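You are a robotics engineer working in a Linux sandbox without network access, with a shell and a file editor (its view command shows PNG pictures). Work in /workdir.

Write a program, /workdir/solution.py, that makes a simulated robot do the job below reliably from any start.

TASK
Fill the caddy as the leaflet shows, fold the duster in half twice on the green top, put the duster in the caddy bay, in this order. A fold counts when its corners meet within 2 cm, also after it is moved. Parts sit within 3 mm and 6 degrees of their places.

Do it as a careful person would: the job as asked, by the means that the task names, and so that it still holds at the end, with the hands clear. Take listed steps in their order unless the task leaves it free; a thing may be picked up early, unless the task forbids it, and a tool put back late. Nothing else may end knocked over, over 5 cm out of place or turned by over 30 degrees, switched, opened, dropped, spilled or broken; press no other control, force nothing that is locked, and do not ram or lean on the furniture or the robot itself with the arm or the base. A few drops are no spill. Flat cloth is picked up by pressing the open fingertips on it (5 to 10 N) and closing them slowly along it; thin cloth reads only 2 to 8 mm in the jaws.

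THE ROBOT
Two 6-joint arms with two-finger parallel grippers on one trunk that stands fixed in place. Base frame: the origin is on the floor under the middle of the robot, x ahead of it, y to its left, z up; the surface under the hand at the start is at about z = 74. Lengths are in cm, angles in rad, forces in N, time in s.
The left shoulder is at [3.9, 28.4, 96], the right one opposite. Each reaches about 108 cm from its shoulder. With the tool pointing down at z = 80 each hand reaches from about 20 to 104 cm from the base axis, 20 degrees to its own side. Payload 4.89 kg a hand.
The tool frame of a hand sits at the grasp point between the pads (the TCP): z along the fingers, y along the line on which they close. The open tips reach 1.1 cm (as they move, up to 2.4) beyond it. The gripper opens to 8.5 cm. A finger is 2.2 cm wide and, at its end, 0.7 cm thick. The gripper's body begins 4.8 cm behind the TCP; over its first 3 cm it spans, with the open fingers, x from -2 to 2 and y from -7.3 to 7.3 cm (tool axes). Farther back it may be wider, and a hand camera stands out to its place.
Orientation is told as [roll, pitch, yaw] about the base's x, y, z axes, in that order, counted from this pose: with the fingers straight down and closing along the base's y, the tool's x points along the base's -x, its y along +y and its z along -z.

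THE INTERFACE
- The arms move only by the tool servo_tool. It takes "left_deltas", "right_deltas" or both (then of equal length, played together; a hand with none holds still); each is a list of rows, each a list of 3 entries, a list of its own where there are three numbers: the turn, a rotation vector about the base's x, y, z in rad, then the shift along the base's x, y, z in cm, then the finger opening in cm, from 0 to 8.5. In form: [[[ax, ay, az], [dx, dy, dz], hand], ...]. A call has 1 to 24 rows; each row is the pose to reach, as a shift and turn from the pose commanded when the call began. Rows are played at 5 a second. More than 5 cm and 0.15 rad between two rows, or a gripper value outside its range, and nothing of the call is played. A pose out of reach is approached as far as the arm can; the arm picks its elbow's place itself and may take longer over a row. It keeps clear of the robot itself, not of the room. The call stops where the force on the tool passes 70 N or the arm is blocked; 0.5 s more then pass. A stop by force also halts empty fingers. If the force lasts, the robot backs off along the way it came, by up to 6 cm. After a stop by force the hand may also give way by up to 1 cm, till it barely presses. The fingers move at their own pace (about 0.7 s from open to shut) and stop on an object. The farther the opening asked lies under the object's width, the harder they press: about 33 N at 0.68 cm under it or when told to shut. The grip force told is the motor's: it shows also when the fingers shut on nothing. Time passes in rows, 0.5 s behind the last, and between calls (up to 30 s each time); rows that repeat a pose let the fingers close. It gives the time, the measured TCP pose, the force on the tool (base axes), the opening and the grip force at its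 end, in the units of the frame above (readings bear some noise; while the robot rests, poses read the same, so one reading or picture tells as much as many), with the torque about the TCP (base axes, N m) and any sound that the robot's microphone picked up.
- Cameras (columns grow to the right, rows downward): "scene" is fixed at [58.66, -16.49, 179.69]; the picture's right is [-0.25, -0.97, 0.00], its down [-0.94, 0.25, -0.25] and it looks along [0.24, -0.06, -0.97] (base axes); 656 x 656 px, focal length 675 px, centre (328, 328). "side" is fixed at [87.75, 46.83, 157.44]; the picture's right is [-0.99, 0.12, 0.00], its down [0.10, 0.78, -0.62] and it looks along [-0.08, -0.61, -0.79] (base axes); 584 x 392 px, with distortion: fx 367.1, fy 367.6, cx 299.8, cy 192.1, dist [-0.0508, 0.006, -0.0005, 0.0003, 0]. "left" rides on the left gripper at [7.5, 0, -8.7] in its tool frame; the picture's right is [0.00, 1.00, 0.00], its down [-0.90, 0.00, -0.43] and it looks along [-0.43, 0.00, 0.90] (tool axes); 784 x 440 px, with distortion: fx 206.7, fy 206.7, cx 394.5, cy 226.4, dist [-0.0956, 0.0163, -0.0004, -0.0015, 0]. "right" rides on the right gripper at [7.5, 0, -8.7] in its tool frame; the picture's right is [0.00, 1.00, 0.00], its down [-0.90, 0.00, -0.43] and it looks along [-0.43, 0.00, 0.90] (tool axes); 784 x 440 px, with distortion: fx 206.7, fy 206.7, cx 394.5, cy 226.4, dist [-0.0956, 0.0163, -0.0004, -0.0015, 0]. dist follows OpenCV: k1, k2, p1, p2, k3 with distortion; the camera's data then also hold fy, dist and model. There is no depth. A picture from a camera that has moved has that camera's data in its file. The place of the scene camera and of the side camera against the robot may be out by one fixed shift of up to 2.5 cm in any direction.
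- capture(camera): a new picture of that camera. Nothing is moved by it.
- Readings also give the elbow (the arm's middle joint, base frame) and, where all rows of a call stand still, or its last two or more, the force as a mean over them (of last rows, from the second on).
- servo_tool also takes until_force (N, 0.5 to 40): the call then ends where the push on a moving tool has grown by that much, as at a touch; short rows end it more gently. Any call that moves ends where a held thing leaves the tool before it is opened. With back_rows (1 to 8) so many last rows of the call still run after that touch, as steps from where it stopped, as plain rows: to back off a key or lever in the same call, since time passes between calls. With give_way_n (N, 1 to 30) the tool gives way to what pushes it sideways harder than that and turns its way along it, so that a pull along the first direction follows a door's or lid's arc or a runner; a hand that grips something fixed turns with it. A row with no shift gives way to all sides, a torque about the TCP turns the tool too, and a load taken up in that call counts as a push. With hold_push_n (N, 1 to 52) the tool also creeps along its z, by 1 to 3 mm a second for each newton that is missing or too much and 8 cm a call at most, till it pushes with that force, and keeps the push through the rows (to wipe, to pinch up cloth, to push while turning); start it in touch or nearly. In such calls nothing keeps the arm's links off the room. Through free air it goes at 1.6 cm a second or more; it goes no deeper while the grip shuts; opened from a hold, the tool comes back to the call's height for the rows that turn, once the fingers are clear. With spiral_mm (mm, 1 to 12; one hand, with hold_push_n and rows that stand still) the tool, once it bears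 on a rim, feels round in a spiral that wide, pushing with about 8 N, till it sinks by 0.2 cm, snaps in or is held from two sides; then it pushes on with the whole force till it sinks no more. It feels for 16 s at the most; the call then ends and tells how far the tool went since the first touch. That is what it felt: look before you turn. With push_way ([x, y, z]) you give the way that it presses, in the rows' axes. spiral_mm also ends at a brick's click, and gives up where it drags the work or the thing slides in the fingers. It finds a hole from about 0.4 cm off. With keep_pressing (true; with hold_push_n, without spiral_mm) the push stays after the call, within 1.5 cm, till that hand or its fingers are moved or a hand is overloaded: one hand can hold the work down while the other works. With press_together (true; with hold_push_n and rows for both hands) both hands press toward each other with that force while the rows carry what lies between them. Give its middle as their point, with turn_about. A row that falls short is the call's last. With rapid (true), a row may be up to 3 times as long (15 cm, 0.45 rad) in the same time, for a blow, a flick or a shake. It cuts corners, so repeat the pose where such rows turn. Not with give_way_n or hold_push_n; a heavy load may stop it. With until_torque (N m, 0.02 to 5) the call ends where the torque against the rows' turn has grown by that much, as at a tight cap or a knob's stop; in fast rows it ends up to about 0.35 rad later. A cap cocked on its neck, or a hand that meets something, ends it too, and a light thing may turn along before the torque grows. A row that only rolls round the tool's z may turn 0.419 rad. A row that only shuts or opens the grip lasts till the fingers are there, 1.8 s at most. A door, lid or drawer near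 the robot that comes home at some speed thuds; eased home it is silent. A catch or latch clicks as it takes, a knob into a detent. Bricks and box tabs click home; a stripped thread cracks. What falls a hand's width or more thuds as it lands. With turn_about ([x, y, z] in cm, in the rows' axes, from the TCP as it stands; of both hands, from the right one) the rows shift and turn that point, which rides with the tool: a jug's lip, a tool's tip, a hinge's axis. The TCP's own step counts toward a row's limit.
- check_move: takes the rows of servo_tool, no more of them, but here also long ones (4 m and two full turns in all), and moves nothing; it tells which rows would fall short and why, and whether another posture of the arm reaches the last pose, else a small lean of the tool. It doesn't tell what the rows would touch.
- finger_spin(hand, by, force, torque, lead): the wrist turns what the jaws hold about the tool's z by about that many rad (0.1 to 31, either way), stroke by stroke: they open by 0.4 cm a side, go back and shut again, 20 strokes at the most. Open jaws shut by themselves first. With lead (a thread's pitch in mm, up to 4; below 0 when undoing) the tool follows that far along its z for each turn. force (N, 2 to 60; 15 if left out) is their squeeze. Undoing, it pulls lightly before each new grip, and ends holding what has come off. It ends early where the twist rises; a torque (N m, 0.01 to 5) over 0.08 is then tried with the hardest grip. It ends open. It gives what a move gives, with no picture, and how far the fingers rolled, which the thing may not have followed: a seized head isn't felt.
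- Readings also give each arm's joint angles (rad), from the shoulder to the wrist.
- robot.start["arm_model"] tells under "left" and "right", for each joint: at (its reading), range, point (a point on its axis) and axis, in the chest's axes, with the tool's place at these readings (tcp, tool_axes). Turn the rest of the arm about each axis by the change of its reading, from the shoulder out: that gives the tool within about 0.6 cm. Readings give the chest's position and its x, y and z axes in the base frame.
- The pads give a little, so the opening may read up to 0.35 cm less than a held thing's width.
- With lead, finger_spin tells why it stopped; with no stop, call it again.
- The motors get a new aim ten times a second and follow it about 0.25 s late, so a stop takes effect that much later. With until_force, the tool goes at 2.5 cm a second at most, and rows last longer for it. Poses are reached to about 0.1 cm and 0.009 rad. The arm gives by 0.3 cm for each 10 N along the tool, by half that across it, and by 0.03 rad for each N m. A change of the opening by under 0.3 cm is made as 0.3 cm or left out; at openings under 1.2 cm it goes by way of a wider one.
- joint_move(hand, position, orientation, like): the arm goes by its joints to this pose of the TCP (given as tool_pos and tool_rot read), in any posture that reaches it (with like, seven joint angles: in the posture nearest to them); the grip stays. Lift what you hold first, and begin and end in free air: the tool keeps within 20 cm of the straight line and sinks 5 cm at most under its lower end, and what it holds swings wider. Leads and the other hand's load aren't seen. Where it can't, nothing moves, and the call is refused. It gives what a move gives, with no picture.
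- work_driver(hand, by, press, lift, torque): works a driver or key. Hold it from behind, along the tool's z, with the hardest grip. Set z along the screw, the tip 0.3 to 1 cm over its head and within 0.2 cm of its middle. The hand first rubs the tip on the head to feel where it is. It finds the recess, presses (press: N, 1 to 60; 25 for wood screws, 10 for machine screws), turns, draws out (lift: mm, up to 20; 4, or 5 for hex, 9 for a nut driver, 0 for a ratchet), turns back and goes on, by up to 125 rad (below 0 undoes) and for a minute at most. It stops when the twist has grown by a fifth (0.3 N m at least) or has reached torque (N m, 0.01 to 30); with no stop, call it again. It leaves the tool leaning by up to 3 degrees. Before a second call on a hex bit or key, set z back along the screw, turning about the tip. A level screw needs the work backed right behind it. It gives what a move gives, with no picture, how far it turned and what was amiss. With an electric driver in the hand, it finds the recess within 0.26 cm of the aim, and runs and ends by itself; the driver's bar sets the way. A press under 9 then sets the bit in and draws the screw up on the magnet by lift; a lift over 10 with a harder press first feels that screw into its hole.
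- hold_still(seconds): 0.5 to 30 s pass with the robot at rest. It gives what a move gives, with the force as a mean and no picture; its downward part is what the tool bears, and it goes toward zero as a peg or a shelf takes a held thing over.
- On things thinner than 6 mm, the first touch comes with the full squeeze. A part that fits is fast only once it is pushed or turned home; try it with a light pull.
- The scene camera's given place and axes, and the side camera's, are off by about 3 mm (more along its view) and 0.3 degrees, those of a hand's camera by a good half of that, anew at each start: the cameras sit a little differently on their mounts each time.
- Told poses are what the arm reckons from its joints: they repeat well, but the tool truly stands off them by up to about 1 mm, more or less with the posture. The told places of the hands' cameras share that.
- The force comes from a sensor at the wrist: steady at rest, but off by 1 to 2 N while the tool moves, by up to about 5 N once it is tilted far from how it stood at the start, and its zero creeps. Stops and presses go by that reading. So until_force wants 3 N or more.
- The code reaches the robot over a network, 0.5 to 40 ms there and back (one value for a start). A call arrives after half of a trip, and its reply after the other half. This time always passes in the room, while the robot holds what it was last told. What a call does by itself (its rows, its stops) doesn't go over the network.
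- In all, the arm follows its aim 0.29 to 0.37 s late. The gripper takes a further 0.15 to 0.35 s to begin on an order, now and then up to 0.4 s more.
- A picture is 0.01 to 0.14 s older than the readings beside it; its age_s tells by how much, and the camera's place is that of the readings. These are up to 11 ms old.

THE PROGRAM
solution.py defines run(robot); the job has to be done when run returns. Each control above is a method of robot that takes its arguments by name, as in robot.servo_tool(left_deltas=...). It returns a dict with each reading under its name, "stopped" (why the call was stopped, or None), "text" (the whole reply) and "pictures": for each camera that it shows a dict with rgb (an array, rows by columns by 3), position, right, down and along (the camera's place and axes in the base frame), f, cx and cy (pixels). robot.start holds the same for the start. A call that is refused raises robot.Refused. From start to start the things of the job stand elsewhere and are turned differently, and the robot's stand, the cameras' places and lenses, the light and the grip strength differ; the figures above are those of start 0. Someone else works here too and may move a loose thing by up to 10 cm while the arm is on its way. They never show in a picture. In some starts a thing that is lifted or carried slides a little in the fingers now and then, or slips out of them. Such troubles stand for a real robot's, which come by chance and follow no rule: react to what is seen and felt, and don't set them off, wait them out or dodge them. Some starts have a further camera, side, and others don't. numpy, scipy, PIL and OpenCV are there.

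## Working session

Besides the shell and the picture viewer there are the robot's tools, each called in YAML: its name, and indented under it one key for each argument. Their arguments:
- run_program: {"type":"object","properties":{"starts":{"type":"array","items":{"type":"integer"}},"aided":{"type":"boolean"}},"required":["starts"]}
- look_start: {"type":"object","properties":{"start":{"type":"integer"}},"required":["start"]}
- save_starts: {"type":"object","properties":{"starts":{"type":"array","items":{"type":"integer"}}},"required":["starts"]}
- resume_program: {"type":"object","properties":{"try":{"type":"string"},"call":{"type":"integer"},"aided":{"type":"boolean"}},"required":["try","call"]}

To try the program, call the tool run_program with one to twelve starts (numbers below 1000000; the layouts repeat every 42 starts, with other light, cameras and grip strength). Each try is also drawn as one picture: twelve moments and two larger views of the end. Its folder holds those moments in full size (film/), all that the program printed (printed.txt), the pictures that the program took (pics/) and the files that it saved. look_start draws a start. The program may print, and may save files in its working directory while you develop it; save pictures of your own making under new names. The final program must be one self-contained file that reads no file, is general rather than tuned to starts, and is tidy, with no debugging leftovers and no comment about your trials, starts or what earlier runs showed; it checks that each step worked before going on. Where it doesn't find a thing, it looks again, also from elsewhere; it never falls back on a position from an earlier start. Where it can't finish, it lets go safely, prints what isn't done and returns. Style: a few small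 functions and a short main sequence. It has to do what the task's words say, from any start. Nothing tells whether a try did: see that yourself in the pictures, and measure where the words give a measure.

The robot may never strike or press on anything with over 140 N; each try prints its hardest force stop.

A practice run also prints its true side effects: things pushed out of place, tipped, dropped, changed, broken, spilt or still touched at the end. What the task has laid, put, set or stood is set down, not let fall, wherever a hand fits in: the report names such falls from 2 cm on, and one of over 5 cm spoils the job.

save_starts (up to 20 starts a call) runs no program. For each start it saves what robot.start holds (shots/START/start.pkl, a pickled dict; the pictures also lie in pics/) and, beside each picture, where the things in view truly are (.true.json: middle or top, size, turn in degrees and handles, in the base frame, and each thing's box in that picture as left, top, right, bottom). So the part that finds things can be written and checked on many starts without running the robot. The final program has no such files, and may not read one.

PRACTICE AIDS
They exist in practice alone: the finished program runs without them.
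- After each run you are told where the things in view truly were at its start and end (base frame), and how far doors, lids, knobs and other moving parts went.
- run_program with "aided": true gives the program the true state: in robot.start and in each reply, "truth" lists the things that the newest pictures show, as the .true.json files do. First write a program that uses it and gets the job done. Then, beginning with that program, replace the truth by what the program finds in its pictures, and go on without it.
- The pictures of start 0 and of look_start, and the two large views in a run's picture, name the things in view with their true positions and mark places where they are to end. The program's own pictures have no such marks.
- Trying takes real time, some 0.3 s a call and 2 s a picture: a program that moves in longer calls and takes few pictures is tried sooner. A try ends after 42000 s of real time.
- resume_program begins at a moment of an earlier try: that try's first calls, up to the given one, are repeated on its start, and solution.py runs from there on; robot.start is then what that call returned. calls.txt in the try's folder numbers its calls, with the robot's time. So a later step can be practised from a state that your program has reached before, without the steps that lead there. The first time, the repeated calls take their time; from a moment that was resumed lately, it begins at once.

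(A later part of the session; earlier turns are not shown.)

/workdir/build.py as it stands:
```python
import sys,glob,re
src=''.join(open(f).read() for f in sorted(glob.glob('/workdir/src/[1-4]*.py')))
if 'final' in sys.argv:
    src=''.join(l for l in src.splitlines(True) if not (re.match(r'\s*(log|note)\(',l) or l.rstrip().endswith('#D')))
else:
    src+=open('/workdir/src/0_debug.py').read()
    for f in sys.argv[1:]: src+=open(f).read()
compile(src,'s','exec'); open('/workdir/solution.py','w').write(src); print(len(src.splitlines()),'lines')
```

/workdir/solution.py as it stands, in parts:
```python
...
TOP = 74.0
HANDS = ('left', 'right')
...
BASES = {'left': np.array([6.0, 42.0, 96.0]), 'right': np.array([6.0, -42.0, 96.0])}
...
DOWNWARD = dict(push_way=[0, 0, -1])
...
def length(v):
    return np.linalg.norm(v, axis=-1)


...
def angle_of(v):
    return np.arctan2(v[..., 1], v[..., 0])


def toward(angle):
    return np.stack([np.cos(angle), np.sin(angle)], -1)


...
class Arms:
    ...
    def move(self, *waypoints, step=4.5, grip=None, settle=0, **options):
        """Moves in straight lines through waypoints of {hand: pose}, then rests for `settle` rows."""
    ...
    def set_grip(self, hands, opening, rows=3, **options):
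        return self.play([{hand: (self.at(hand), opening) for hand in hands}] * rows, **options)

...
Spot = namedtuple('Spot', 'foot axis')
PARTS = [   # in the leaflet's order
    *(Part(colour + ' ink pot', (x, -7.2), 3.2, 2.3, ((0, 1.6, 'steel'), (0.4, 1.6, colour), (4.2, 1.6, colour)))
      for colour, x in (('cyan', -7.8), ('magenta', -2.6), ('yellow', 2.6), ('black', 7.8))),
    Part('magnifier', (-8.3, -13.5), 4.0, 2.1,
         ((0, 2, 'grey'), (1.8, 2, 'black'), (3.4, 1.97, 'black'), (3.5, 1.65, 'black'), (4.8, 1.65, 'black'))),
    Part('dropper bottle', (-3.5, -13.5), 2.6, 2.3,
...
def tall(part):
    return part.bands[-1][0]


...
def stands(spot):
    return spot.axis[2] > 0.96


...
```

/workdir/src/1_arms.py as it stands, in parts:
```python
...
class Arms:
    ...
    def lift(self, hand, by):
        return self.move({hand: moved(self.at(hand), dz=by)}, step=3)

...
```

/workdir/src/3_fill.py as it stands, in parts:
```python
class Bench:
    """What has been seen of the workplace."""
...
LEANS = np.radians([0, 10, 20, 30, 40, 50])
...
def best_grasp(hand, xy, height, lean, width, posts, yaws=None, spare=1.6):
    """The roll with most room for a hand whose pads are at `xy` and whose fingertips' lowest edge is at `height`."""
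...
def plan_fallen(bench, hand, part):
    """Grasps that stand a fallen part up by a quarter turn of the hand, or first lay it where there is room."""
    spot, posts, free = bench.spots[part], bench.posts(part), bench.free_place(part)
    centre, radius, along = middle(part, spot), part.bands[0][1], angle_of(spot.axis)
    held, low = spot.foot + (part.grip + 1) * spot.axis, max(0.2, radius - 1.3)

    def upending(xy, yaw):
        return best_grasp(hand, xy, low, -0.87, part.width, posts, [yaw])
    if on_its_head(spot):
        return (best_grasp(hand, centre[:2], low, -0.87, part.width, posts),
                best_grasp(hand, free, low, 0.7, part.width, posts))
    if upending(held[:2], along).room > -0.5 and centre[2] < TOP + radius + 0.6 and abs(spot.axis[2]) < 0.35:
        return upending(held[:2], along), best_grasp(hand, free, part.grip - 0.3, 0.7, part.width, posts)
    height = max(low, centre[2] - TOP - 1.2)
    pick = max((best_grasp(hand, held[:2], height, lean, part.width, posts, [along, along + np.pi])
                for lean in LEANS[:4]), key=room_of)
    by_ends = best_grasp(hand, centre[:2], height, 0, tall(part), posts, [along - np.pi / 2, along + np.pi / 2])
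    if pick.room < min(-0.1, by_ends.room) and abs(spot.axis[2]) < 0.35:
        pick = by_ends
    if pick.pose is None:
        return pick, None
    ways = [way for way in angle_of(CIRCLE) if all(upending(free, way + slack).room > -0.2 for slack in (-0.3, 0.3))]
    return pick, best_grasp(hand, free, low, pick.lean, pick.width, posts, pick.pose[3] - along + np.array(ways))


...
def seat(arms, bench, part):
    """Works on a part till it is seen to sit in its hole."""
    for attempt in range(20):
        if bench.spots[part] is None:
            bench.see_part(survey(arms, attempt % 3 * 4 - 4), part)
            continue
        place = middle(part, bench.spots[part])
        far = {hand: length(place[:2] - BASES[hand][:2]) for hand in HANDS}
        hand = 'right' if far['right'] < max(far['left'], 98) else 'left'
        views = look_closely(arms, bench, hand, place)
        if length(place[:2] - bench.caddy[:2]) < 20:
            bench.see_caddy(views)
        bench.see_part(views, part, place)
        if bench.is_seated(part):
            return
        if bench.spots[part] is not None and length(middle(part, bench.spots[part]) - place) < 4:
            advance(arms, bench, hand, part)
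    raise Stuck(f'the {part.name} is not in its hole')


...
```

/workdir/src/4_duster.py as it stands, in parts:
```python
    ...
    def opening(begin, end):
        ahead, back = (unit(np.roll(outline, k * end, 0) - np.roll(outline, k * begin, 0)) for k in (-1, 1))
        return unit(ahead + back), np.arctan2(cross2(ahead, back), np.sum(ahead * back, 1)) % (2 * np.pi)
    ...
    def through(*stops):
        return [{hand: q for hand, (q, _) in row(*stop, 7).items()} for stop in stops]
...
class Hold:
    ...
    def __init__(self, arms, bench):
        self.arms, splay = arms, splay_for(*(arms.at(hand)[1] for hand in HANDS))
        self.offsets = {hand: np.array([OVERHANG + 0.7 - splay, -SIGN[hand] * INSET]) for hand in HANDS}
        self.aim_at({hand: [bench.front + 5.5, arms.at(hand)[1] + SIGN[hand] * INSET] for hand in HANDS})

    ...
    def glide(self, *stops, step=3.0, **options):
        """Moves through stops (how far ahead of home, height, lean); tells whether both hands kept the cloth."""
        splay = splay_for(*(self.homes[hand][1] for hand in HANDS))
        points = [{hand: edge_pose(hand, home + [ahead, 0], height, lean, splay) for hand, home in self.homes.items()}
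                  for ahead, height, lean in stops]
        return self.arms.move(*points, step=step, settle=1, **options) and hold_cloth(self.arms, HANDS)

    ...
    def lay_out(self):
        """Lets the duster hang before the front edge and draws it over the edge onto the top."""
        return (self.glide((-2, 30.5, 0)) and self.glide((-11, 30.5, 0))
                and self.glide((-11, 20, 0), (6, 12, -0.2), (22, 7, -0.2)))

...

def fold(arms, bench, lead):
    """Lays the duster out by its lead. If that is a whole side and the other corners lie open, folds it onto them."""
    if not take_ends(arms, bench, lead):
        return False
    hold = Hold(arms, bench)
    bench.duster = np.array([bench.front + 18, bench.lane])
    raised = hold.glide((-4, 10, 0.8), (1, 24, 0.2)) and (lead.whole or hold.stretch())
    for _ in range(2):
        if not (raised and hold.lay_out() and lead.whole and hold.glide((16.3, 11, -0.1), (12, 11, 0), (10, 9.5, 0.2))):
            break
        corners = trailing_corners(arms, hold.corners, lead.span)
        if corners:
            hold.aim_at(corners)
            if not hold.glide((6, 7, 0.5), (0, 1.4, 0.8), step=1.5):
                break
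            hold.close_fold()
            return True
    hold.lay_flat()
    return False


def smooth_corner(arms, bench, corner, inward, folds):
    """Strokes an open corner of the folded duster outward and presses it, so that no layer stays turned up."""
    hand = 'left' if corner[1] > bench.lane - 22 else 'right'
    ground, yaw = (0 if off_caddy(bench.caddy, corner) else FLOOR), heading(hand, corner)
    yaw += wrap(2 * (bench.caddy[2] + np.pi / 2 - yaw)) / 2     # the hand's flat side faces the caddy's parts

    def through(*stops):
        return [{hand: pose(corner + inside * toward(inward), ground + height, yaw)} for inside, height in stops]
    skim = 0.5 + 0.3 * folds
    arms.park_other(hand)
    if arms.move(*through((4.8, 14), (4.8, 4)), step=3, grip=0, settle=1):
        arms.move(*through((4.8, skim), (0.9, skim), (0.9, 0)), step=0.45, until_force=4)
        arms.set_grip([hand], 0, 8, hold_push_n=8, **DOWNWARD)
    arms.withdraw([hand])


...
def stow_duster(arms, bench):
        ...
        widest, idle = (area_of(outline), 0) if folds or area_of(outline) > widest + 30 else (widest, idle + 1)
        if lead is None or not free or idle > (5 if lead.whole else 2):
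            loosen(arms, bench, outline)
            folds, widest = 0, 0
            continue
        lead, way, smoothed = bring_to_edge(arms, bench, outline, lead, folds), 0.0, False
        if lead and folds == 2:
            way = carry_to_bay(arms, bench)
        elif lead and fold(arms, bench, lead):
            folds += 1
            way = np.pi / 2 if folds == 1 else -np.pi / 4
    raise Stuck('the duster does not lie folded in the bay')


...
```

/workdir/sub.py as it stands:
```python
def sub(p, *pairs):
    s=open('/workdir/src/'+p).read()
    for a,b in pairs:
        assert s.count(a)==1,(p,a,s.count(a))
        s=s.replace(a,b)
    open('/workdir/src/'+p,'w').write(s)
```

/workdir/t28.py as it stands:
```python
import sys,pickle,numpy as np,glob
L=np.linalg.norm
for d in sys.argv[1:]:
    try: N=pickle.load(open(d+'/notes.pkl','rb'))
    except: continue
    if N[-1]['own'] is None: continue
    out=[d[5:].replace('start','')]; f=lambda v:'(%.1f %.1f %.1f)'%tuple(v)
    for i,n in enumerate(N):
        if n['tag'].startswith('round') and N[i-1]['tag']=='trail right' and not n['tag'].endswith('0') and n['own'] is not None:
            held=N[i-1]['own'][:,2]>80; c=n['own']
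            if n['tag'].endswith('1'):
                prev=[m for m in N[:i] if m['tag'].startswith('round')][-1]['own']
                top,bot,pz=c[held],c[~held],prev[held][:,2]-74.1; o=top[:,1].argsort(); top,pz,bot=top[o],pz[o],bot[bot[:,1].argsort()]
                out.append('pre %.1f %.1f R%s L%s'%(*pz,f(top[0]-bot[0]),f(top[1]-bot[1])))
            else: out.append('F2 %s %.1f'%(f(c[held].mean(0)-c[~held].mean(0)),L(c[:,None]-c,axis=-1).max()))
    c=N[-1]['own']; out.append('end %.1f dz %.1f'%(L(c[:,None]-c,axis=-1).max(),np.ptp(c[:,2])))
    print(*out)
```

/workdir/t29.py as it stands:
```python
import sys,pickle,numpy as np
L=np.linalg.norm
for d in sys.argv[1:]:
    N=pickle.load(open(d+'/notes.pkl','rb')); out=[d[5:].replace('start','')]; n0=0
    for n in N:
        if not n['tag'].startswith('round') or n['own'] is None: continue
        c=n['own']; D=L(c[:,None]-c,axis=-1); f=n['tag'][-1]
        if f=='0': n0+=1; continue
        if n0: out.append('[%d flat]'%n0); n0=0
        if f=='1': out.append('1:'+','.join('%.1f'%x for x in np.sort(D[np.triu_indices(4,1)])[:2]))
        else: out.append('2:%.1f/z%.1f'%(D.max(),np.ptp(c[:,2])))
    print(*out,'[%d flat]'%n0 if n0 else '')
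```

```bash
cd /workdir && python - <<'E'
from sub import sub
sub('4_duster.py',
("OVERHANG + 0.7 - splay","OVERHANG + 0.2 - splay"),
('''    raised = hold.glide((-4, 10, 0.8)''','''    doubled = max(arms.opening(hand) for hand in HANDS) > (0.42 if folds else 0.265)    # a corner is turned in
    neat = lead.whole and not doubled
    raised = hold.glide((-4, 10, 0.8)'''),
("hold.lay_out() and lead.whole and hold.glide","hold.lay_out() and neat and hold.glide"),
("def fold(arms, bench, lead):","def fold(arms, bench, lead, folds):"),
("elif lead and fold(arms, bench, lead):","elif lead and fold(arms, bench, lead, folds):"),
('''        arms.move(*through((4.8, skim), (0.9, skim), (0.9, 0)), step=0.45, until_force=4)
        arms.set_grip([hand], 0, 8, hold_push_n=8, **DOWNWARD)
''','''        for stroke in (through((4.8, skim), (1, skim), (1, 0)), through((1, 3), (-0.3, 3), (-0.3, 0))):
            arms.move(*stroke, step=0.45, until_force=4)
            arms.set_grip([hand], 0, 8, hold_push_n=8, **DOWNWARD)
'''))
sub('3_fill.py',
("max(far['left'], 98)","max(far['left'], 98 if stands(bench.spots[part]) else 86)"),
('''    by_ends = best_grasp(hand, centre[:2], height, 0, tall(part), posts, [along - np.pi / 2, along + np.pi / 2])
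''','''    by_ends = max((best_grasp(hand, centre[:2], height, lean, tall(part), posts, [along - np.pi / 2, along + np.pi / 2])
                   for lean in LEANS), key=room_of)
'''),
("for lean in LEANS[:4])","for lean in LEANS)"))
E
python build.py final; cat > t30.py <<'E'
import numpy as np, collections
from solution import *
rng=np.random.default_rng(0); n=collections.Counter(); bad=[]
for k in range(260):
    b=Bench(); b.front=rng.choice([51,56,61]); b.caddy=np.array([b.front+22,rng.uniform(-63,-33),-1.6]); b.duster=np.array([b.front+19,b.caddy[1]+72])
    part=PARTS[rng.integers(9)]; xy=np.array([b.front+rng.uniform(2,50),b.caddy[1]+rng.uniform(20,62)])
    if length(xy-b.duster)<14: continue
    ax=np.r_[toward(rng.uniform(0,7)),0]; r=part.bands[0][1]
    b.spots[part]=Spot(np.r_[xy,TOP+r]-ax*tall(part)/2,ax)
    far={h:length(xy-BASES[h][:2]) for h in HANDS}; hand='right' if far['right']<max(far['left'],86) else 'left'
    pick,aside=plan_fallen(b,hand,part)
    kind='nopick' if pick.pose is None else 'noaside' if aside.pose is None else 'ends' if pick.width!=part.width else 'up' if pick.lean<0 else 'lay%d'%np.degrees(pick.lean+.01)
    n[kind]+=1
    if kind[:2]=='no': bad.append((kind,hand,int(b.front),xy.round().tolist(),round(float(angle_of(ax)),1)))
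print(n); print(bad[:12])
E
python t30.py
```

```text
1159 lines
Counter({'up': 105, 'lay0': 79, 'lay10': 16, 'ends': 15, 'lay20': 13, 'nopick': 11, 'lay40': 4, 'lay30': 3, 'lay50': 3})
[('nopick', 'left', 61, [110.0, 16.0], -1.7), ('nopick', 'right', 61, [108.0, -22.0], 0.7), ('nopick', 'right', 61, [107.0, -29.0], -0.5), ('nopick', 'right', 61, [105.0, -3.0], -1.6), ('nopick', 'right', 61, [110.0, -16.0], 0.0), ('nopick', 'right', 61, [110.0, -21.0], 0.5), ('nopick', 'left', 56, [106.0, 4.0], -0.5), ('nopick', 'right', 61, [107.0, -1.0], -0.6), ('nopick', 'right', 61, [103.0, -3.0], -0.6), ('nopick', 'left', 61, [108.0, 5.0], 2.6), ('nopick', 'left', 56, [105.0, 7.0], 0.1)]
```

```bash
cd /workdir && python - <<'E'
from sub import sub
sub('4_duster.py',
("through((1, 3), (-0.3, 3), (-0.3, 0)))","through((-0.3, 3), (-0.3, 0)))"),
('''            arms.set_grip([hand], 0, 8, hold_push_n=8, **DOWNWARD)
''','''            arms.set_grip([hand], 0, 8, hold_push_n=8, **DOWNWARD)
            arms.lift(hand, 3)
'''))
E
sed -i "s/^    N=pickle.load(open(d+'\/notes.pkl','rb')); out=/    if not __import__('os').path.exists(d+'\/notes.pkl'): continue\n&/" t29.py; python build.py && cp -r src old/src_062
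```

```text
1205 lines
```

run_program:
  starts: [1,65,44,45,47,49,52,53,55,60]
  aided: true

```text
start 1: the program ran to its end; ended at 1051 s after 539 calls; force stops 0; side effects: none; picture: runs/062_start1/film.png
truly, at the start (base frame, cm): caddy middle [77.3, -58.5, 75.1], turned -105.0 degrees; cyan ink pot middle [76.0, -20.4, 76.1], turned 5.0 degrees; magenta ink pot middle [91.1, -30.9, 76.1], turned 132.0 degrees; yellow ink pot middle [65.0, -35.5, 76.1], turned -85.0 degrees; black ink pot middle [88.5, -8.8, 76.1], turned -84.0 degrees; stand magnifier middle [92.8, -3.0, 76.4], turned 179.0 degrees; dropper bottle middle [70.5, -23.2, 77.5], turned -55.0 degrees; small dabber middle [91.1, 4.1, 76.6], turned 126.0 degrees; round proof stamp middle [78.1, -4.5, 76.5], turned -13.0 degrees; marking crayon middle [88.6, -14.1, 76.3], turned -115.0 degrees; duster middle [79.6, 20.6, 76.2], its own corners [[83.0, 21.3, 74.1], [88.9, 18.4, 76.4], [72.6, 24.9, 78.8], [77.0, 28.1, 74.1]], 20% lying open; green top top [92.0, -15.0, 74.0], turned -90.0 degrees; caddy bay top [83.2, -60.0, 74.8], turned -105.0 degrees
truly, at the end (base frame, cm): caddy middle [77.6, -58.9, 75.1], turned -105.0 degrees; cyan ink pot middle [72.7, -49.5, 76.9], turned 21.0 degrees; magenta ink pot middle [71.4, -54.5, 76.9], turned 71.0 degrees; yellow ink pot middle [70.1, -59.5, 76.9], turned -144.0 degrees; black ink pot middle [68.8, -64.6, 76.9], turned -163.0 degrees; stand magnifier middle [66.6, -47.4, 77.2], turned 108.0 degrees; dropper bottle middle [65.5, -52.1, 78.3], turned -178.0 degrees; small dabber middle [64.5, -55.8, 77.4], turned -135.0 degrees; round proof stamp middle [62.5, -63.5, 77.3], turned -92.0 degrees; marking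 crayon middle [63.6, -59.3, 77.1], turned 127.0 degrees; duster middle [83.2, -59.0, 75.2], its own corners [[78.3, -50.9, 75.1], [77.9, -50.8, 75.2], [78.1, -50.4, 75.4], [78.3, -50.6, 74.9]], 27% lying open; green top top [92.0, -15.0, 74.0], turned -90.0 degrees; caddy bay top [83.5, -60.4, 74.8], turned -105.0 degrees

start 65: the program ran to its end; ended at 1193 s after 634 calls; force stops 0; side effects: none; picture: runs/062_start65/film.png
truly, at the start (base frame, cm): caddy middle [82.9, -63.6, 75.1], turned -74.0 degrees; cyan ink pot middle [97.7, -6.3, 76.1], turned 170.0 degrees; magenta ink pot middle [95.2, -37.7, 76.1], turned -138.0 degrees; yellow ink pot middle [87.0, -30.1, 76.1], turned -88.0 degrees; black ink pot middle [93.6, -31.5, 76.1], turned -120.0 degrees; stand magnifier middle [85.9, -5.7, 76.4], turned 4.0 degrees; dropper bottle middle [78.7, -28.9, 77.5], turned -78.0 degrees; small dabber middle [88.4, -44.7, 76.6], turned -38.0 degrees; round proof stamp middle [76.8, -14.7, 76.5], turned 30.0 degrees; marking crayon middle [83.1, -24.6, 76.3], turned -57.0 degrees; duster middle [80.5, 10.4, 76.3], its own corners [[83.7, 12.3, 74.1], [85.7, 2.7, 76.7], [81.3, 15.6, 77.2], [83.3, 21.9, 74.2]], 21% lying open; green top top [97.0, -20.0, 74.0], turned -90.0 degrees; caddy bay top [88.8, -61.9, 74.8], turned -74.0 degrees
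truly, at the end (base frame, cm): caddy middle [82.6, -63.5, 75.1], turned -74.0 degrees; cyan ink pot middle [73.5, -58.0, 76.9], turned 52.0 degrees; magenta ink pot middle [74.9, -63.0, 76.9], turned -167.0 degrees; yellow ink pot middle [76.3, -68.0, 76.9], turned -122.0 degrees; black ink pot middle [77.7, -73.0, 76.9], turned 65.0 degrees; stand magnifier middle [67.3, -59.2, 77.2], turned -39.0 degrees; dropper bottle middle [68.7, -63.7, 78.3], turned 63.0 degrees; small dabber middle [69.7, -67.4, 77.4], turned -82.0 degrees; round proof stamp middle [71.9, -75.2, 77.3], turned -32.0 degrees; marking crayon middle [70.6, -71.0, 77.1], turned -145.0 degrees; duster middle [87.8, -61.4, 75.2], its own corners [[79.4, -56.8, 75.1], [78.9, -56.6, 75.2], [79.2, -56.3, 75.4], [79.4, -56.6, 74.9]], 27% lying open; green top top [97.0, -20.0, 74.0], turned -90.0 degrees; caddy bay top [88.5, -61.8, 74.8], turned -74.0 degrees

start 44: the program ran to its end; ended at 1167 s after 568 calls; force stops 0; side effects: none; picture: runs/062_start44/film.png
truly, at the start (base frame, cm): caddy middle [83.9, -47.5, 75.1], turned -86.0 degrees; cyan ink pot middle [71.0, -30.3, 76.1], turned 61.0 degrees; magenta ink pot middle [72.6, -16.4, 76.1], turned 177.0 degrees; yellow ink pot middle [97.0, -22.8, 76.1], turned -171.0 degrees; black ink pot middle [90.3, -16.6, 76.1], turned -110.0 degrees; stand magnifier middle [77.5, -9.1, 76.4], turned 23.0 degrees; dropper bottle middle [93.6, -3.6, 77.5], turned -48.0 degrees; small dabber middle [93.8, -28.1, 76.6], turned -13.0 degrees; round proof stamp middle [81.9, -25.4, 76.5], turned 23.0 degrees; marking crayon middle [90.2, -8.5, 76.3], turned -142.0 degrees; duster middle [71.6, 15.8, 76.3], its own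 corners [[74.1, 14.4, 74.1], [78.5, 9.4, 74.1], [66.1, 16.9, 74.1], [67.4, 25.1, 74.1]], 19% lying open; green top top [92.0, -10.0, 74.0], turned -90.0 degrees; caddy bay top [90.0, -47.1, 74.8], turned -86.0 degrees
truly, at the end (base frame, cm): caddy middle [83.9, -47.5, 75.1], turned -86.0 degrees; cyan ink pot middle [76.2, -40.2, 76.9], turned 108.0 degrees; magenta ink pot middle [76.5, -45.3, 76.9], turned 118.0 degrees; yellow ink pot middle [77.0, -50.5, 76.9], turned 138.0 degrees; black ink pot middle [77.2, -55.7, 76.9], turned -165.0 degrees; stand magnifier middle [70.0, -40.0, 77.2], turned -2.0 degrees; dropper bottle middle [70.3, -44.8, 78.3], turned -158.0 degrees; small dabber middle [70.5, -48.6, 77.4], turned -87.0 degrees; round proof stamp middle [71.1, -56.7, 77.3], turned -8.0 degrees; marking crayon middle [70.7, -52.3, 77.1], turned 114.0 degrees; duster middle [89.8, -45.9, 75.4], its own corners [[82.0, -40.4, 75.2], [82.6, -40.2, 75.5], [81.9, -40.4, 74.9], [81.6, -40.7, 75.0]], 26% lying open; green top top [92.0, -10.0, 74.0], turned -90.0 degrees; caddy bay top [90.0, -47.1, 74.8], turned -86.0 degrees

start 45: the program ran to its end; ended at 801 s after 413 calls; force stops 0; side effects: none; picture: runs/062_start45/film.png
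truly, at the start (base frame, cm): caddy middle [69.6, -47.9, 75.1], turned -19.0 degrees; cyan ink pot middle [59.1, -18.7, 76.1], turned 114.0 degrees; magenta ink pot middle [82.0, -20.7, 76.1], turned -39.0 degrees; yellow ink pot middle [93.8, -21.1, 76.1], turned 140.0 degrees; black ink pot middle [74.7, -6.2, 76.1], turned -171.0 degrees; stand magnifier middle [88.6, -11.8, 76.4], turned -46.0 degrees; dropper bottle middle [74.3, -24.3, 77.5], turned -104.0 degrees; small dabber middle [91.2, 3.5, 76.6], turned 156.0 degrees; round proof stamp middle [75.9, -12.8, 76.5], turned 55.0 degrees; marking crayon middle [81.8, -2.2, 76.3], turned -101.0 degrees; duster middle [74.3, 25.9, 76.5], its own corners [[75.7, 24.2, 74.1], [79.0, 20.9, 74.4], [67.4, 31.6, 74.1], [76.0, 37.6, 74.1]], 20% lying open; green top top [87.0, -10.0, 74.0], turned -90.0 degrees; caddy bay top [71.6, -42.1, 74.8], turned -19.0 degrees
truly, at the end (base frame, cm): caddy middle [69.7, -47.9, 75.1], turned -19.0 degrees; cyan ink pot middle [60.0, -52.2, 76.9], turned 114.0 degrees; magenta ink pot middle [64.9, -53.9, 76.9], turned -25.0 degrees; yellow ink pot middle [69.9, -55.5, 76.9], turned 156.0 degrees; black ink pot middle [74.8, -57.2, 76.9], turned -152.0 degrees; stand magnifier middle [57.6, -58.0, 77.2], turned -89.0 degrees; dropper bottle middle [62.0, -59.6, 78.3], turned -136.0 degrees; small dabber middle [65.6, -60.7, 77.4], turned 116.0 degrees; round proof stamp middle [73.4, -63.3, 77.3], turned 14.0 degrees; marking crayon middle [69.0, -61.8, 77.1], turned -143.0 degrees; duster middle [70.4, -42.8, 75.1], its own corners [[61.5, -46.5, 75.1], [61.7, -46.9, 75.0], [62.2, -47.4, 75.0], [61.7, -47.1, 74.9]], 27% lying open; green top top [87.0, -10.0, 74.0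], turned -90.0 degrees; caddy bay top [71.6, -42.1, 74.8], turned -19.0 degrees

start 47: the program ran to its end; ended at 1112 s after 540 calls; force stops 0; side effects: none; picture: runs/062_start47/film.png
truly, at the start (base frame, cm): caddy middle [80.2, -51.3, 75.1], turned -156.0 degrees; cyan ink pot middle [86.6, -11.3, 76.1], turned 8.0 degrees; magenta ink pot middle [72.3, -13.5, 76.1], turned -64.0 degrees; yellow ink pot middle [64.1, -22.7, 76.1], turned -150.0 degrees; black ink pot middle [89.6, -22.6, 76.1], turned -119.0 degrees; stand magnifier middle [71.4, -21.0, 76.4], turned 23.0 degrees; dropper bottle middle [97.6, -16.3, 77.5], turned -50.0 degrees; small dabber middle [90.7, -4.0, 76.6], turned -6.0 degrees; round proof stamp middle [78.6, -11.6, 76.5], turned -41.0 degrees; marking crayon middle [87.3, -15.9, 76.3], turned 84.0 degrees; duster middle [78.7, 17.2, 76.0], its own corners [[82.4, 17.1, 74.1], [82.2, 10.0, 75.8], [82.4, 20.2, 77.5], [84.5, 26.6, 74.2]], 24% lying open; green top top [92.0, -10.0, 74.0], turned -90.0 degrees; caddy bay top [82.7, -56.8, 74.8], turned -156.0 degrees
truly, at the end (base frame, cm): caddy middle [80.2, -51.3, 75.1], turned -155.0 degrees; cyan ink pot middle [84.3, -41.6, 76.9], turned -122.0 degrees; magenta ink pot middle [79.6, -43.7, 76.9], turned -89.0 degrees; yellow ink pot middle [74.8, -45.8, 76.9], turned -170.0 degrees; black ink pot middle [70.2, -48.0, 76.9], turned -129.0 degrees; stand magnifier middle [82.2, -35.7, 77.2], turned 77.0 degrees; dropper bottle middle [77.8, -37.7, 78.3], turned -15.0 degrees; small dabber middle [74.4, -39.2, 77.4], turned -12.0 degrees; round proof stamp middle [67.0, -42.6, 77.3], turned -54.0 degrees; marking crayon middle [71.0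, -40.6, 77.1], turned 117.0 degrees; duster middle [81.6, -56.1, 75.2], its own corners [[72.7, -52.7, 75.4], [72.4, -53.2, 74.9], [72.5, -53.3, 75.1], [72.3, -52.9, 75.2]], 28% lying open; green top top [92.0, -10.0, 74.0], turned -90.0 degrees; caddy bay top [82.8, -56.9, 74.8], turned -155.0 degrees

start 49: the program ran to its end; ended at 1203 s after 612 calls; force stops 0; side effects: none; picture: runs/062_start49/film.png
truly, at the start (base frame, cm): caddy middle [75.3, -33.7, 75.1], turned -104.0 degrees; cyan ink pot middle [89.6, 5.1, 76.1], turned -179.0 degrees; magenta ink pot middle [82.6, 9.5, 76.1], turned 2.0 degrees; yellow ink pot middle [74.5, 4.5, 76.1], turned 168.0 degrees; black ink pot middle [78.1, -9.2, 76.1], turned 97.0 degrees; stand magnifier middle [70.4, -11.5, 76.4], turned -108.0 degrees; dropper bottle middle [60.3, -8.3, 77.5], turned -127.0 degrees; small dabber middle [88.0, -9.2, 76.6], turned 138.0 degrees; round proof stamp middle [86.9, 21.7, 76.5], turned 101.0 degrees; marking crayon middle [87.7, -13.9, 76.3], turned 97.0 degrees; duster middle [74.1, 34.1, 76.3], its own corners [[76.1, 33.6, 74.1], [81.5, 32.3, 75.0], [63.6, 32.2, 74.1], [71.1, 46.6, 74.1]], 23% lying open; green top top [87.0, 0.0, 74.0], turned -90.0 degrees; caddy bay top [81.2, -35.2, 74.8], turned -104.0 degrees
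truly, at the end (base frame, cm): caddy middle [75.3, -33.7, 75.1], turned -104.0 degrees; cyan ink pot middle [70.3, -24.4, 76.9], turned -171.0 degrees; magenta ink pot middle [69.1, -29.4, 76.9], turned 9.0 degrees; yellow ink pot middle [67.7, -34.4, 76.9], turned 178.0 degrees; black ink pot middle [66.5, -39.4, 76.9], turned 17.0 degrees; stand magnifier middle [64.4, -22.4, 77.2], turned -116.0 degrees; dropper bottle middle [63.2, -27.0, 78.3], turned -50.0 degrees; small dabber middle [62.2, -30.6, 77.4], turned -173.0 degrees; round proof stamp middle [60.2, -38.5, 77.3], turned 41.0 degrees; marking crayon middle [61.4, -34.1, 77.1], turned 171.0 degrees; duster middle [80.3, -35.5, 75.2], its own corners [[72.6, -40.8, 75.5], [72.6, -40.3, 75.6], [72.1, -41.0, 74.9], [72.2, -40.7, 75.3]], 26% lying open; green top top [87.0, 0.0, 74.0], turned -90.0 degrees; caddy bay top [81.3, -35.2, 74.8], turned -104.0 degrees

start 52: the program ran to its end; ended at 799 s after 422 calls; force stops 0; side effects: none; picture: runs/062_start52/film.png
truly, at the start (base frame, cm): caddy middle [72.3, -55.8, 75.1], turned -167.0 degrees; cyan ink pot middle [61.3, -22.2, 76.1], turned 11.0 degrees; magenta ink pot middle [93.1, -15.7, 76.1], turned 172.0 degrees; yellow ink pot middle [57.0, -32.3, 76.1], turned -20.0 degrees; black ink pot middle [89.7, -26.2, 76.1], turned -22.0 degrees; stand magnifier middle [78.4, -7.6, 76.4], turned 47.0 degrees; dropper bottle middle [65.4, -32.7, 77.5], turned -35.0 degrees; small dabber middle [77.1, -25.5, 76.6], turned 96.0 degrees; round proof stamp middle [75.5, -32.4, 76.5], turned -12.0 degrees; marking crayon middle [73.2, -15.6, 76.3], turned 86.0 degrees; duster middle [73.7, 6.2, 76.3], its own corners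 [[75.8, 2.1, 74.1], [78.0, -2.0, 76.2], [62.0, 9.1, 74.3], [77.1, 14.2, 74.1]], 24% lying open; green top top [87.0, -20.0, 74.0], turned -90.0 degrees; caddy bay top [73.7, -61.7, 74.8], turned -167.0 degrees
truly, at the end (base frame, cm): caddy middle [72.2, -56.0, 75.1], turned -167.0 degrees; cyan ink pot middle [78.3, -47.2, 76.9], turned -20.0 degrees; magenta ink pot middle [73.2, -48.4, 76.9], turned 137.0 degrees; yellow ink pot middle [68.2, -49.6, 76.9], turned -41.0 degrees; black ink pot middle [63.1, -50.6, 76.9], turned -41.0 degrees; stand magnifier middle [77.2, -40.9, 77.2], turned 82.0 degrees; dropper bottle middle [72.6, -42.1, 78.3], turned 3.0 degrees; small dabber middle [68.9, -42.9, 77.4], turned 92.0 degrees; round proof stamp middle [61.1, -44.6, 77.3], turned -21.0 degrees; marking crayon middle [65.4, -43.7, 77.1], turned 96.0 degrees; duster middle [73.0, -61.1, 75.2], its own corners [[64.9, -55.5, 75.4], [64.8, -55.9, 75.2], [64.8, -55.8, 75.0], [64.9, -55.6, 74.9]], 27% lying open; green top top [87.0, -20.0, 74.0], turned -90.0 degrees; caddy bay top [73.5, -61.9, 74.8], turned -167.0 degrees

start 53: the program ran to its end; ended at 840 s after 443 calls; force stops 0; side effects: none; picture: runs/062_start53/film.png
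truly, at the start (base frame, cm): caddy middle [72.6, -39.7, 75.1], turned -165.0 degrees; cyan ink pot middle [93.5, 0.4, 76.1], turned 33.0 degrees; magenta ink pot middle [90.9, -22.0, 76.1], turned 94.0 degrees; yellow ink pot middle [74.8, -13.8, 76.1], turned -117.0 degrees; black ink pot middle [92.0, -14.9, 76.1], turned -169.0 degrees; stand magnifier middle [80.0, -2.0, 76.4], turned -91.0 degrees; dropper bottle middle [65.6, -3.6, 77.5], turned 173.0 degrees; small dabber middle [93.6, 9.1, 76.6], turned -111.0 degrees; round proof stamp middle [93.7, -6.8, 76.5], turned 18.0 degrees; marking crayon middle [80.0, -11.0, 76.3], turned 2.0 degrees; duster middle [70.4, 25.1, 76.5], its own corners [[73.8, 24.7, 74.1], [75.9, 16.2, 75.2], [70.4, 32.4, 74.4], [72.3, 36.1, 74.1]], 22% lying open; green top top [92.0, -10.0, 74.0], turned -90.0 degrees; caddy bay top [74.1, -45.6, 74.8], turned -165.0 degrees
truly, at the end (base frame, cm): caddy middle [72.6, -39.7, 75.1], turned -165.0 degrees; cyan ink pot middle [78.3, -30.6, 76.9], turned -11.0 degrees; magenta ink pot middle [73.3, -32.0, 76.9], turned 67.0 degrees; yellow ink pot middle [68.2, -33.4, 76.9], turned -154.0 degrees; black ink pot middle [63.2, -34.8, 76.9], turned 166.0 degrees; stand magnifier middle [77.1, -24.5, 77.2], turned -62.0 degrees; dropper bottle middle [72.5, -25.7, 78.3], turned -176.0 degrees; small dabber middle [68.8, -26.7, 77.4], turned -149.0 degrees; round proof stamp middle [60.9, -28.7, 77.3], turned 2.0 degrees; marking crayon middle [65.4, -27.6, 77.1], turned 10.0 degrees; duster middle [73.3, -44.5, 75.2], its own corners [[64.6, -39.8, 75.1], [64.5, -39.6, 74.9], [65.4, -39.4, 75.3], [65.2, -39.7, 75.3]], 27% lying open; green top top [92.0, -10.0, 74.0], turned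 -90.0 degrees; caddy bay top [74.1, -45.6, 74.8], turned -165.0 degrees

start 55: the program ran to its end; ended at 930 s after 470 calls; force stops 0; side effects: none; picture: runs/062_start55/film.png
truly, at the start (base frame, cm): caddy middle [75.3, -51.7, 75.1], turned -71.0 degrees; cyan ink pot middle [94.0, -19.8, 76.1], turned -53.0 degrees; magenta ink pot middle [91.3, -11.8, 76.1], turned -11.0 degrees; yellow ink pot middle [77.2, -31.8, 76.1], turned 20.0 degrees; black ink pot middle [72.8, -18.3, 76.1], turned -52.0 degrees; stand magnifier middle [56.3, -20.3, 76.4], turned 119.0 degrees; dropper bottle middle [78.7, -11.4, 77.5], turned -106.0 degrees; small dabber middle [79.5, -5.7, 76.6], turned -119.0 degrees; round proof stamp middle [71.2, -25.2, 76.5], turned -18.0 degrees; marking crayon middle [83.4, -20.4, 76.3], turned 126.0 degrees; duster middle [66.9, 17.3, 76.1], its own corners [[69.9, 15.3, 74.1], [75.1, 11.4, 76.0], [64.0, 24.1, 76.6], [65.6, 29.6, 74.1]], 21% lying open; green top top [87.0, -20.0, 74.0], turned -90.0 degrees; caddy bay top [81.1, -49.7, 74.8], turned -71.0 degrees
truly, at the end (base frame, cm): caddy middle [75.6, -51.7, 75.1], turned -72.0 degrees; cyan ink pot middle [66.3, -46.6, 76.9], turned -102.0 degrees; magenta ink pot middle [68.0, -51.5, 76.9], turned -54.0 degrees; yellow ink pot middle [69.5, -56.4, 76.9], turned -2.0 degrees; black ink pot middle [71.2, -61.4, 76.9], turned -95.0 degrees; stand magnifier middle [60.2, -48.1, 77.2], turned 88.0 degrees; dropper bottle middle [61.7, -52.6, 78.3], turned 151.0 degrees; small dabber middle [62.9, -56.3, 77.4], turned 167.0 degrees; round proof stamp middle [65.4, -63.8, 77.3], turned -53.0 degrees; marking crayon middle [64.0, -59.7,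 77.1], turned 47.0 degrees; duster middle [80.6, -49.0, 75.2], its own corners [[71.6, -45.4, 74.9], [72.0, -45.4, 75.1], [71.6, -44.9, 75.2], [72.3, -44.4, 75.4]], 27% lying open; green top top [87.0, -20.0, 74.0], turned -90.0 degrees; caddy bay top [81.4, -49.8, 74.8], turned -72.0 degrees

start 60: the program ran to its end; ended at 1130 s after 562 calls; force stops 0; side effects: none; picture: runs/062_start60/film.png
truly, at the start (base frame, cm): caddy middle [91.0, -37.6, 75.1], turned -175.0 degrees; cyan ink pot middle [68.6, -16.4, 76.1], turned 66.0 degrees; magenta ink pot middle [79.6, 7.5, 76.1], turned -118.0 degrees; yellow ink pot middle [79.2, -3.9, 76.1], turned 61.0 degrees; black ink pot middle [70.6, -25.2, 76.1], turned -110.0 degrees; stand magnifier middle [85.5, -5.6, 76.4], turned -72.0 degrees; dropper bottle middle [89.7, -14.4, 77.5], turned -82.0 degrees; small dabber middle [71.2, -11.1, 76.6], turned 116.0 degrees; round proof stamp middle [98.9, -13.4, 76.5], turned 129.0 degrees; marking crayon middle [104.8, -9.8, 76.3], turned 101.0 degrees; duster middle [85.6, 31.9, 76.4], its own corners [[88.2, 32.5, 74.1], [94.3, 28.8, 75.0], [77.6, 33.7, 74.1], [84.2, 42.9, 74.1]], 23% lying open; green top top [97.0, -5.0, 74.0], turned -90.0 degrees; caddy bay top [91.5, -43.6, 74.8], turned -175.0 degrees
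truly, at the end (base frame, cm): caddy middle [91.0, -37.6, 75.1], turned -175.0 degrees; cyan ink pot middle [98.1, -29.7, 76.9], turned 24.0 degrees; magenta ink pot middle [93.0, -30.1, 76.9], turned -178.0 degrees; yellow ink pot middle [87.8, -30.5, 76.9], turned 7.0 degrees; black ink pot middle [82.7, -31.0, 76.9], turned -140.0 degrees; stand magnifier middle [98.2, -23.5, 77.2], turned -49.0 degrees; dropper bottle middle [93.3, -23.9, 78.3], turned -68.0 degrees; small dabber middle [89.6, -24.2, 77.4], turned 105.0 degrees; round proof stamp middle [81.6, -24.8, 77.3], turned 123.0 degrees; marking crayon middle [86.0, -24.5, 77.1], turned 93.0 degrees; duster middle [91.1, -42.4, 75.4], its own corners [[82.9, -37.0, 74.9], [83.8, -36.7, 75.5], [83.2, -36.9, 75.3], [82.8, -37.3, 75.0]], 26% lying open; green top top [97.0, -5.0, 74.0], turned -90.0 degrees; caddy bay top [91.5, -43.7, 74.8], turned -175.0 degrees
```

```bash
cd /workdir; python t29.py runs/062_*; python t28.py runs/062_* | sed -E 's/pre [0-9.-]+ [0-9.-]+ //g'
```

```text
062_1 [4 flat] 1:0.2,0.3 1:0.2,0.4 2:0.6/z0.5 2:0.7/z0.5 2:0.6/z0.5 2:0.6/z0.5 
062_44 [9 flat] 1:0.2,1.6 1:0.2,0.8 2:0.9/z0.8 2:0.7/z0.5 2:1.0/z0.6 2:1.2/z0.6 
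062_45 [2 flat] 1:0.2,0.8 1:0.2,0.6 2:0.8/z0.4 2:0.9/z0.4 2:1.0/z0.4 2:1.1/z0.2 
062_47 [5 flat] 1:0.2,0.3 1:0.2,0.2 2:0.7/z0.5 2:0.8/z0.5 2:0.8/z0.5 2:0.8/z0.5 
062_49 [12 flat] 1:0.4,1.2 1:0.3,1.1 2:0.7/z0.6 2:0.7/z0.6 2:1.0/z0.7 2:1.1/z0.7 
062_52 [2 flat] 1:0.8,1.0 1:0.8,1.0 2:0.7/z0.5 2:0.9/z0.6 2:0.5/z0.5 2:0.5/z0.5 
062_53 [2 flat] 1:0.2,0.3 1:0.3,0.3 2:0.7/z0.3 2:0.7/z0.2 2:0.9/z0.4 2:1.0/z0.4 
062_55 [5 flat] 1:0.5,1.1 1:0.6,1.1 2:1.3/z0.4 2:1.4/z0.4 2:1.2/z0.4 2:1.3/z0.5 
062_60 [8 flat] 1:0.3,0.7 1:0.3,0.6 2:0.6/z0.5 2:0.6/z0.5 2:1.2/z0.6 2:1.3/z0.6 
062_65 [3 flat] 1:0.2,0.3 1:0.2,0.2 2:0.8/z0.6 2:0.9/z0.6 2:0.6/z0.5 2:0.6/z0.5 
062_1 R(-0.1 0.3 0.1) L(-0.1 0.1 0.1) F2 (-0.4 -0.1 0.3) 0.6 end 0.6 dz 0.5
062_44 R(1.1 0.3 1.1) L(-0.1 0.0 0.2) F2 (0.2 0.1 0.4) 0.9 end 1.2 dz 0.6
062_45 R(0.1 0.0 0.2) L(-0.6 -0.1 0.5) F2 (0.0 0.2 0.2) 0.8 end 1.1 dz 0.2
062_47 R(0.2 -0.1 0.2) L(0.0 0.0 0.2) F2 (-0.1 0.5 0.3) 0.7 end 0.8 dz 0.5
062_49 R(0.0 0.4 0.0) L(0.6 0.6 0.8) F2 (-0.0 -0.2 0.5) 0.7 end 1.1 dz 0.7
062_52 R(-0.9 0.2 0.3) L(0.6 0.5 -0.1) F2 (-0.1 0.2 0.3) 0.7 end 0.5 dz 0.5
062_53 R(-0.2 0.0 0.1) L(0.1 0.2 0.2) F2 (0.3 0.2 0.2) 0.7 end 1.0 dz 0.4
062_55 R(-0.7 0.8 0.1) L(0.2 0.5 0.1) F2 (0.2 0.7 0.3) 1.3 end 1.3 dz 0.5
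062_60 R(-0.1 0.3 0.1) L(0.5 0.5 0.0) F2 (0.1 0.2 0.3) 0.6 end 1.3 dz 0.6
062_65 R(-0.1 0.0 0.3) L(-0.1 0.1 0.2) F2 (-0.4 0.5 0.4) 0.8 end 0.6 dz 0.5
```

```bash
cd /workdir && python build.py final && awk 'length>120{print FILENAME": "FNR}' solution.py; grep -n "truth\|pickle\|open(\|log(\|note(\|mark(\|#D\|imwrite" solution.py; grep -n "#" solution.py | grep -v "# -----" | cut -c1-130; python - <<'E'
import ast,re
s=open('solution.py').read()
for n in ast.walk(ast.parse(s)):
    if isinstance(n,(ast.FunctionDef,ast.ClassDef)) and len(re.findall(r'\b%s\b'%n.name,s))<2 and n.name not in('run',): print('unused',n.name)
E
cp solution.py old/final_b.py
```

```text
1160 lines
206:        light = np.log(cv2.GaussianBlur(rgb.astype(np.float32), (0, 0), 0.7) + 12)
19:FINGER = 2.35       # from the TCP to the shut fingertips
186:# Brightness, red over green and blue over green (logarithms, less the green top's), and how far the ratios stray.
194:CLEAR_ROWS = 248    # the fingers hide the rest of a hand camera's picture
211:        self.likeness[LAYER['wood']] = self.like_any(['wood', 'orange'])    # the duster may cover it
312:# hole: in the caddy's axes; width: in the jaws; grip: the fingertips' height over its foot;
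313:# bands: (height, radius, colour) from the foot up
317:PARTS = [   # in the leaflet's order
335:FLOOR, RIM = 0.8, 2.2       # heights in the caddy
388:    needed = 0.4 if last is None else 0.2   # later on, its parts hide much of it
711:FOLDED = {1: (29.2, 14.5), 2: (14.8, 14.8)}     # its sides after one fold and after two
713:# The side or corner to be taken next: its middle, the direction into the cloth, its length, and whether to fold by it.
798:OVERHANG = 2.1      # of a whole side at the front edge; a heap's side or a corner is slid farther
799:INSET = 1.7         # from a corner to the middle of the fingers that hold it
800:APART = 7.5         # the least distance from fingers that pin the cloth to those that take it
1035:    doubled = max(arms.opening(hand) for hand in HANDS) > (0.42 if folds else 0.265)    # a corner is turned in
1056:    yaw += wrap(2 * (bench.caddy[2] + np.pi / 2 - yaw)) / 2     # the hand's flat side faces the caddy's parts
```

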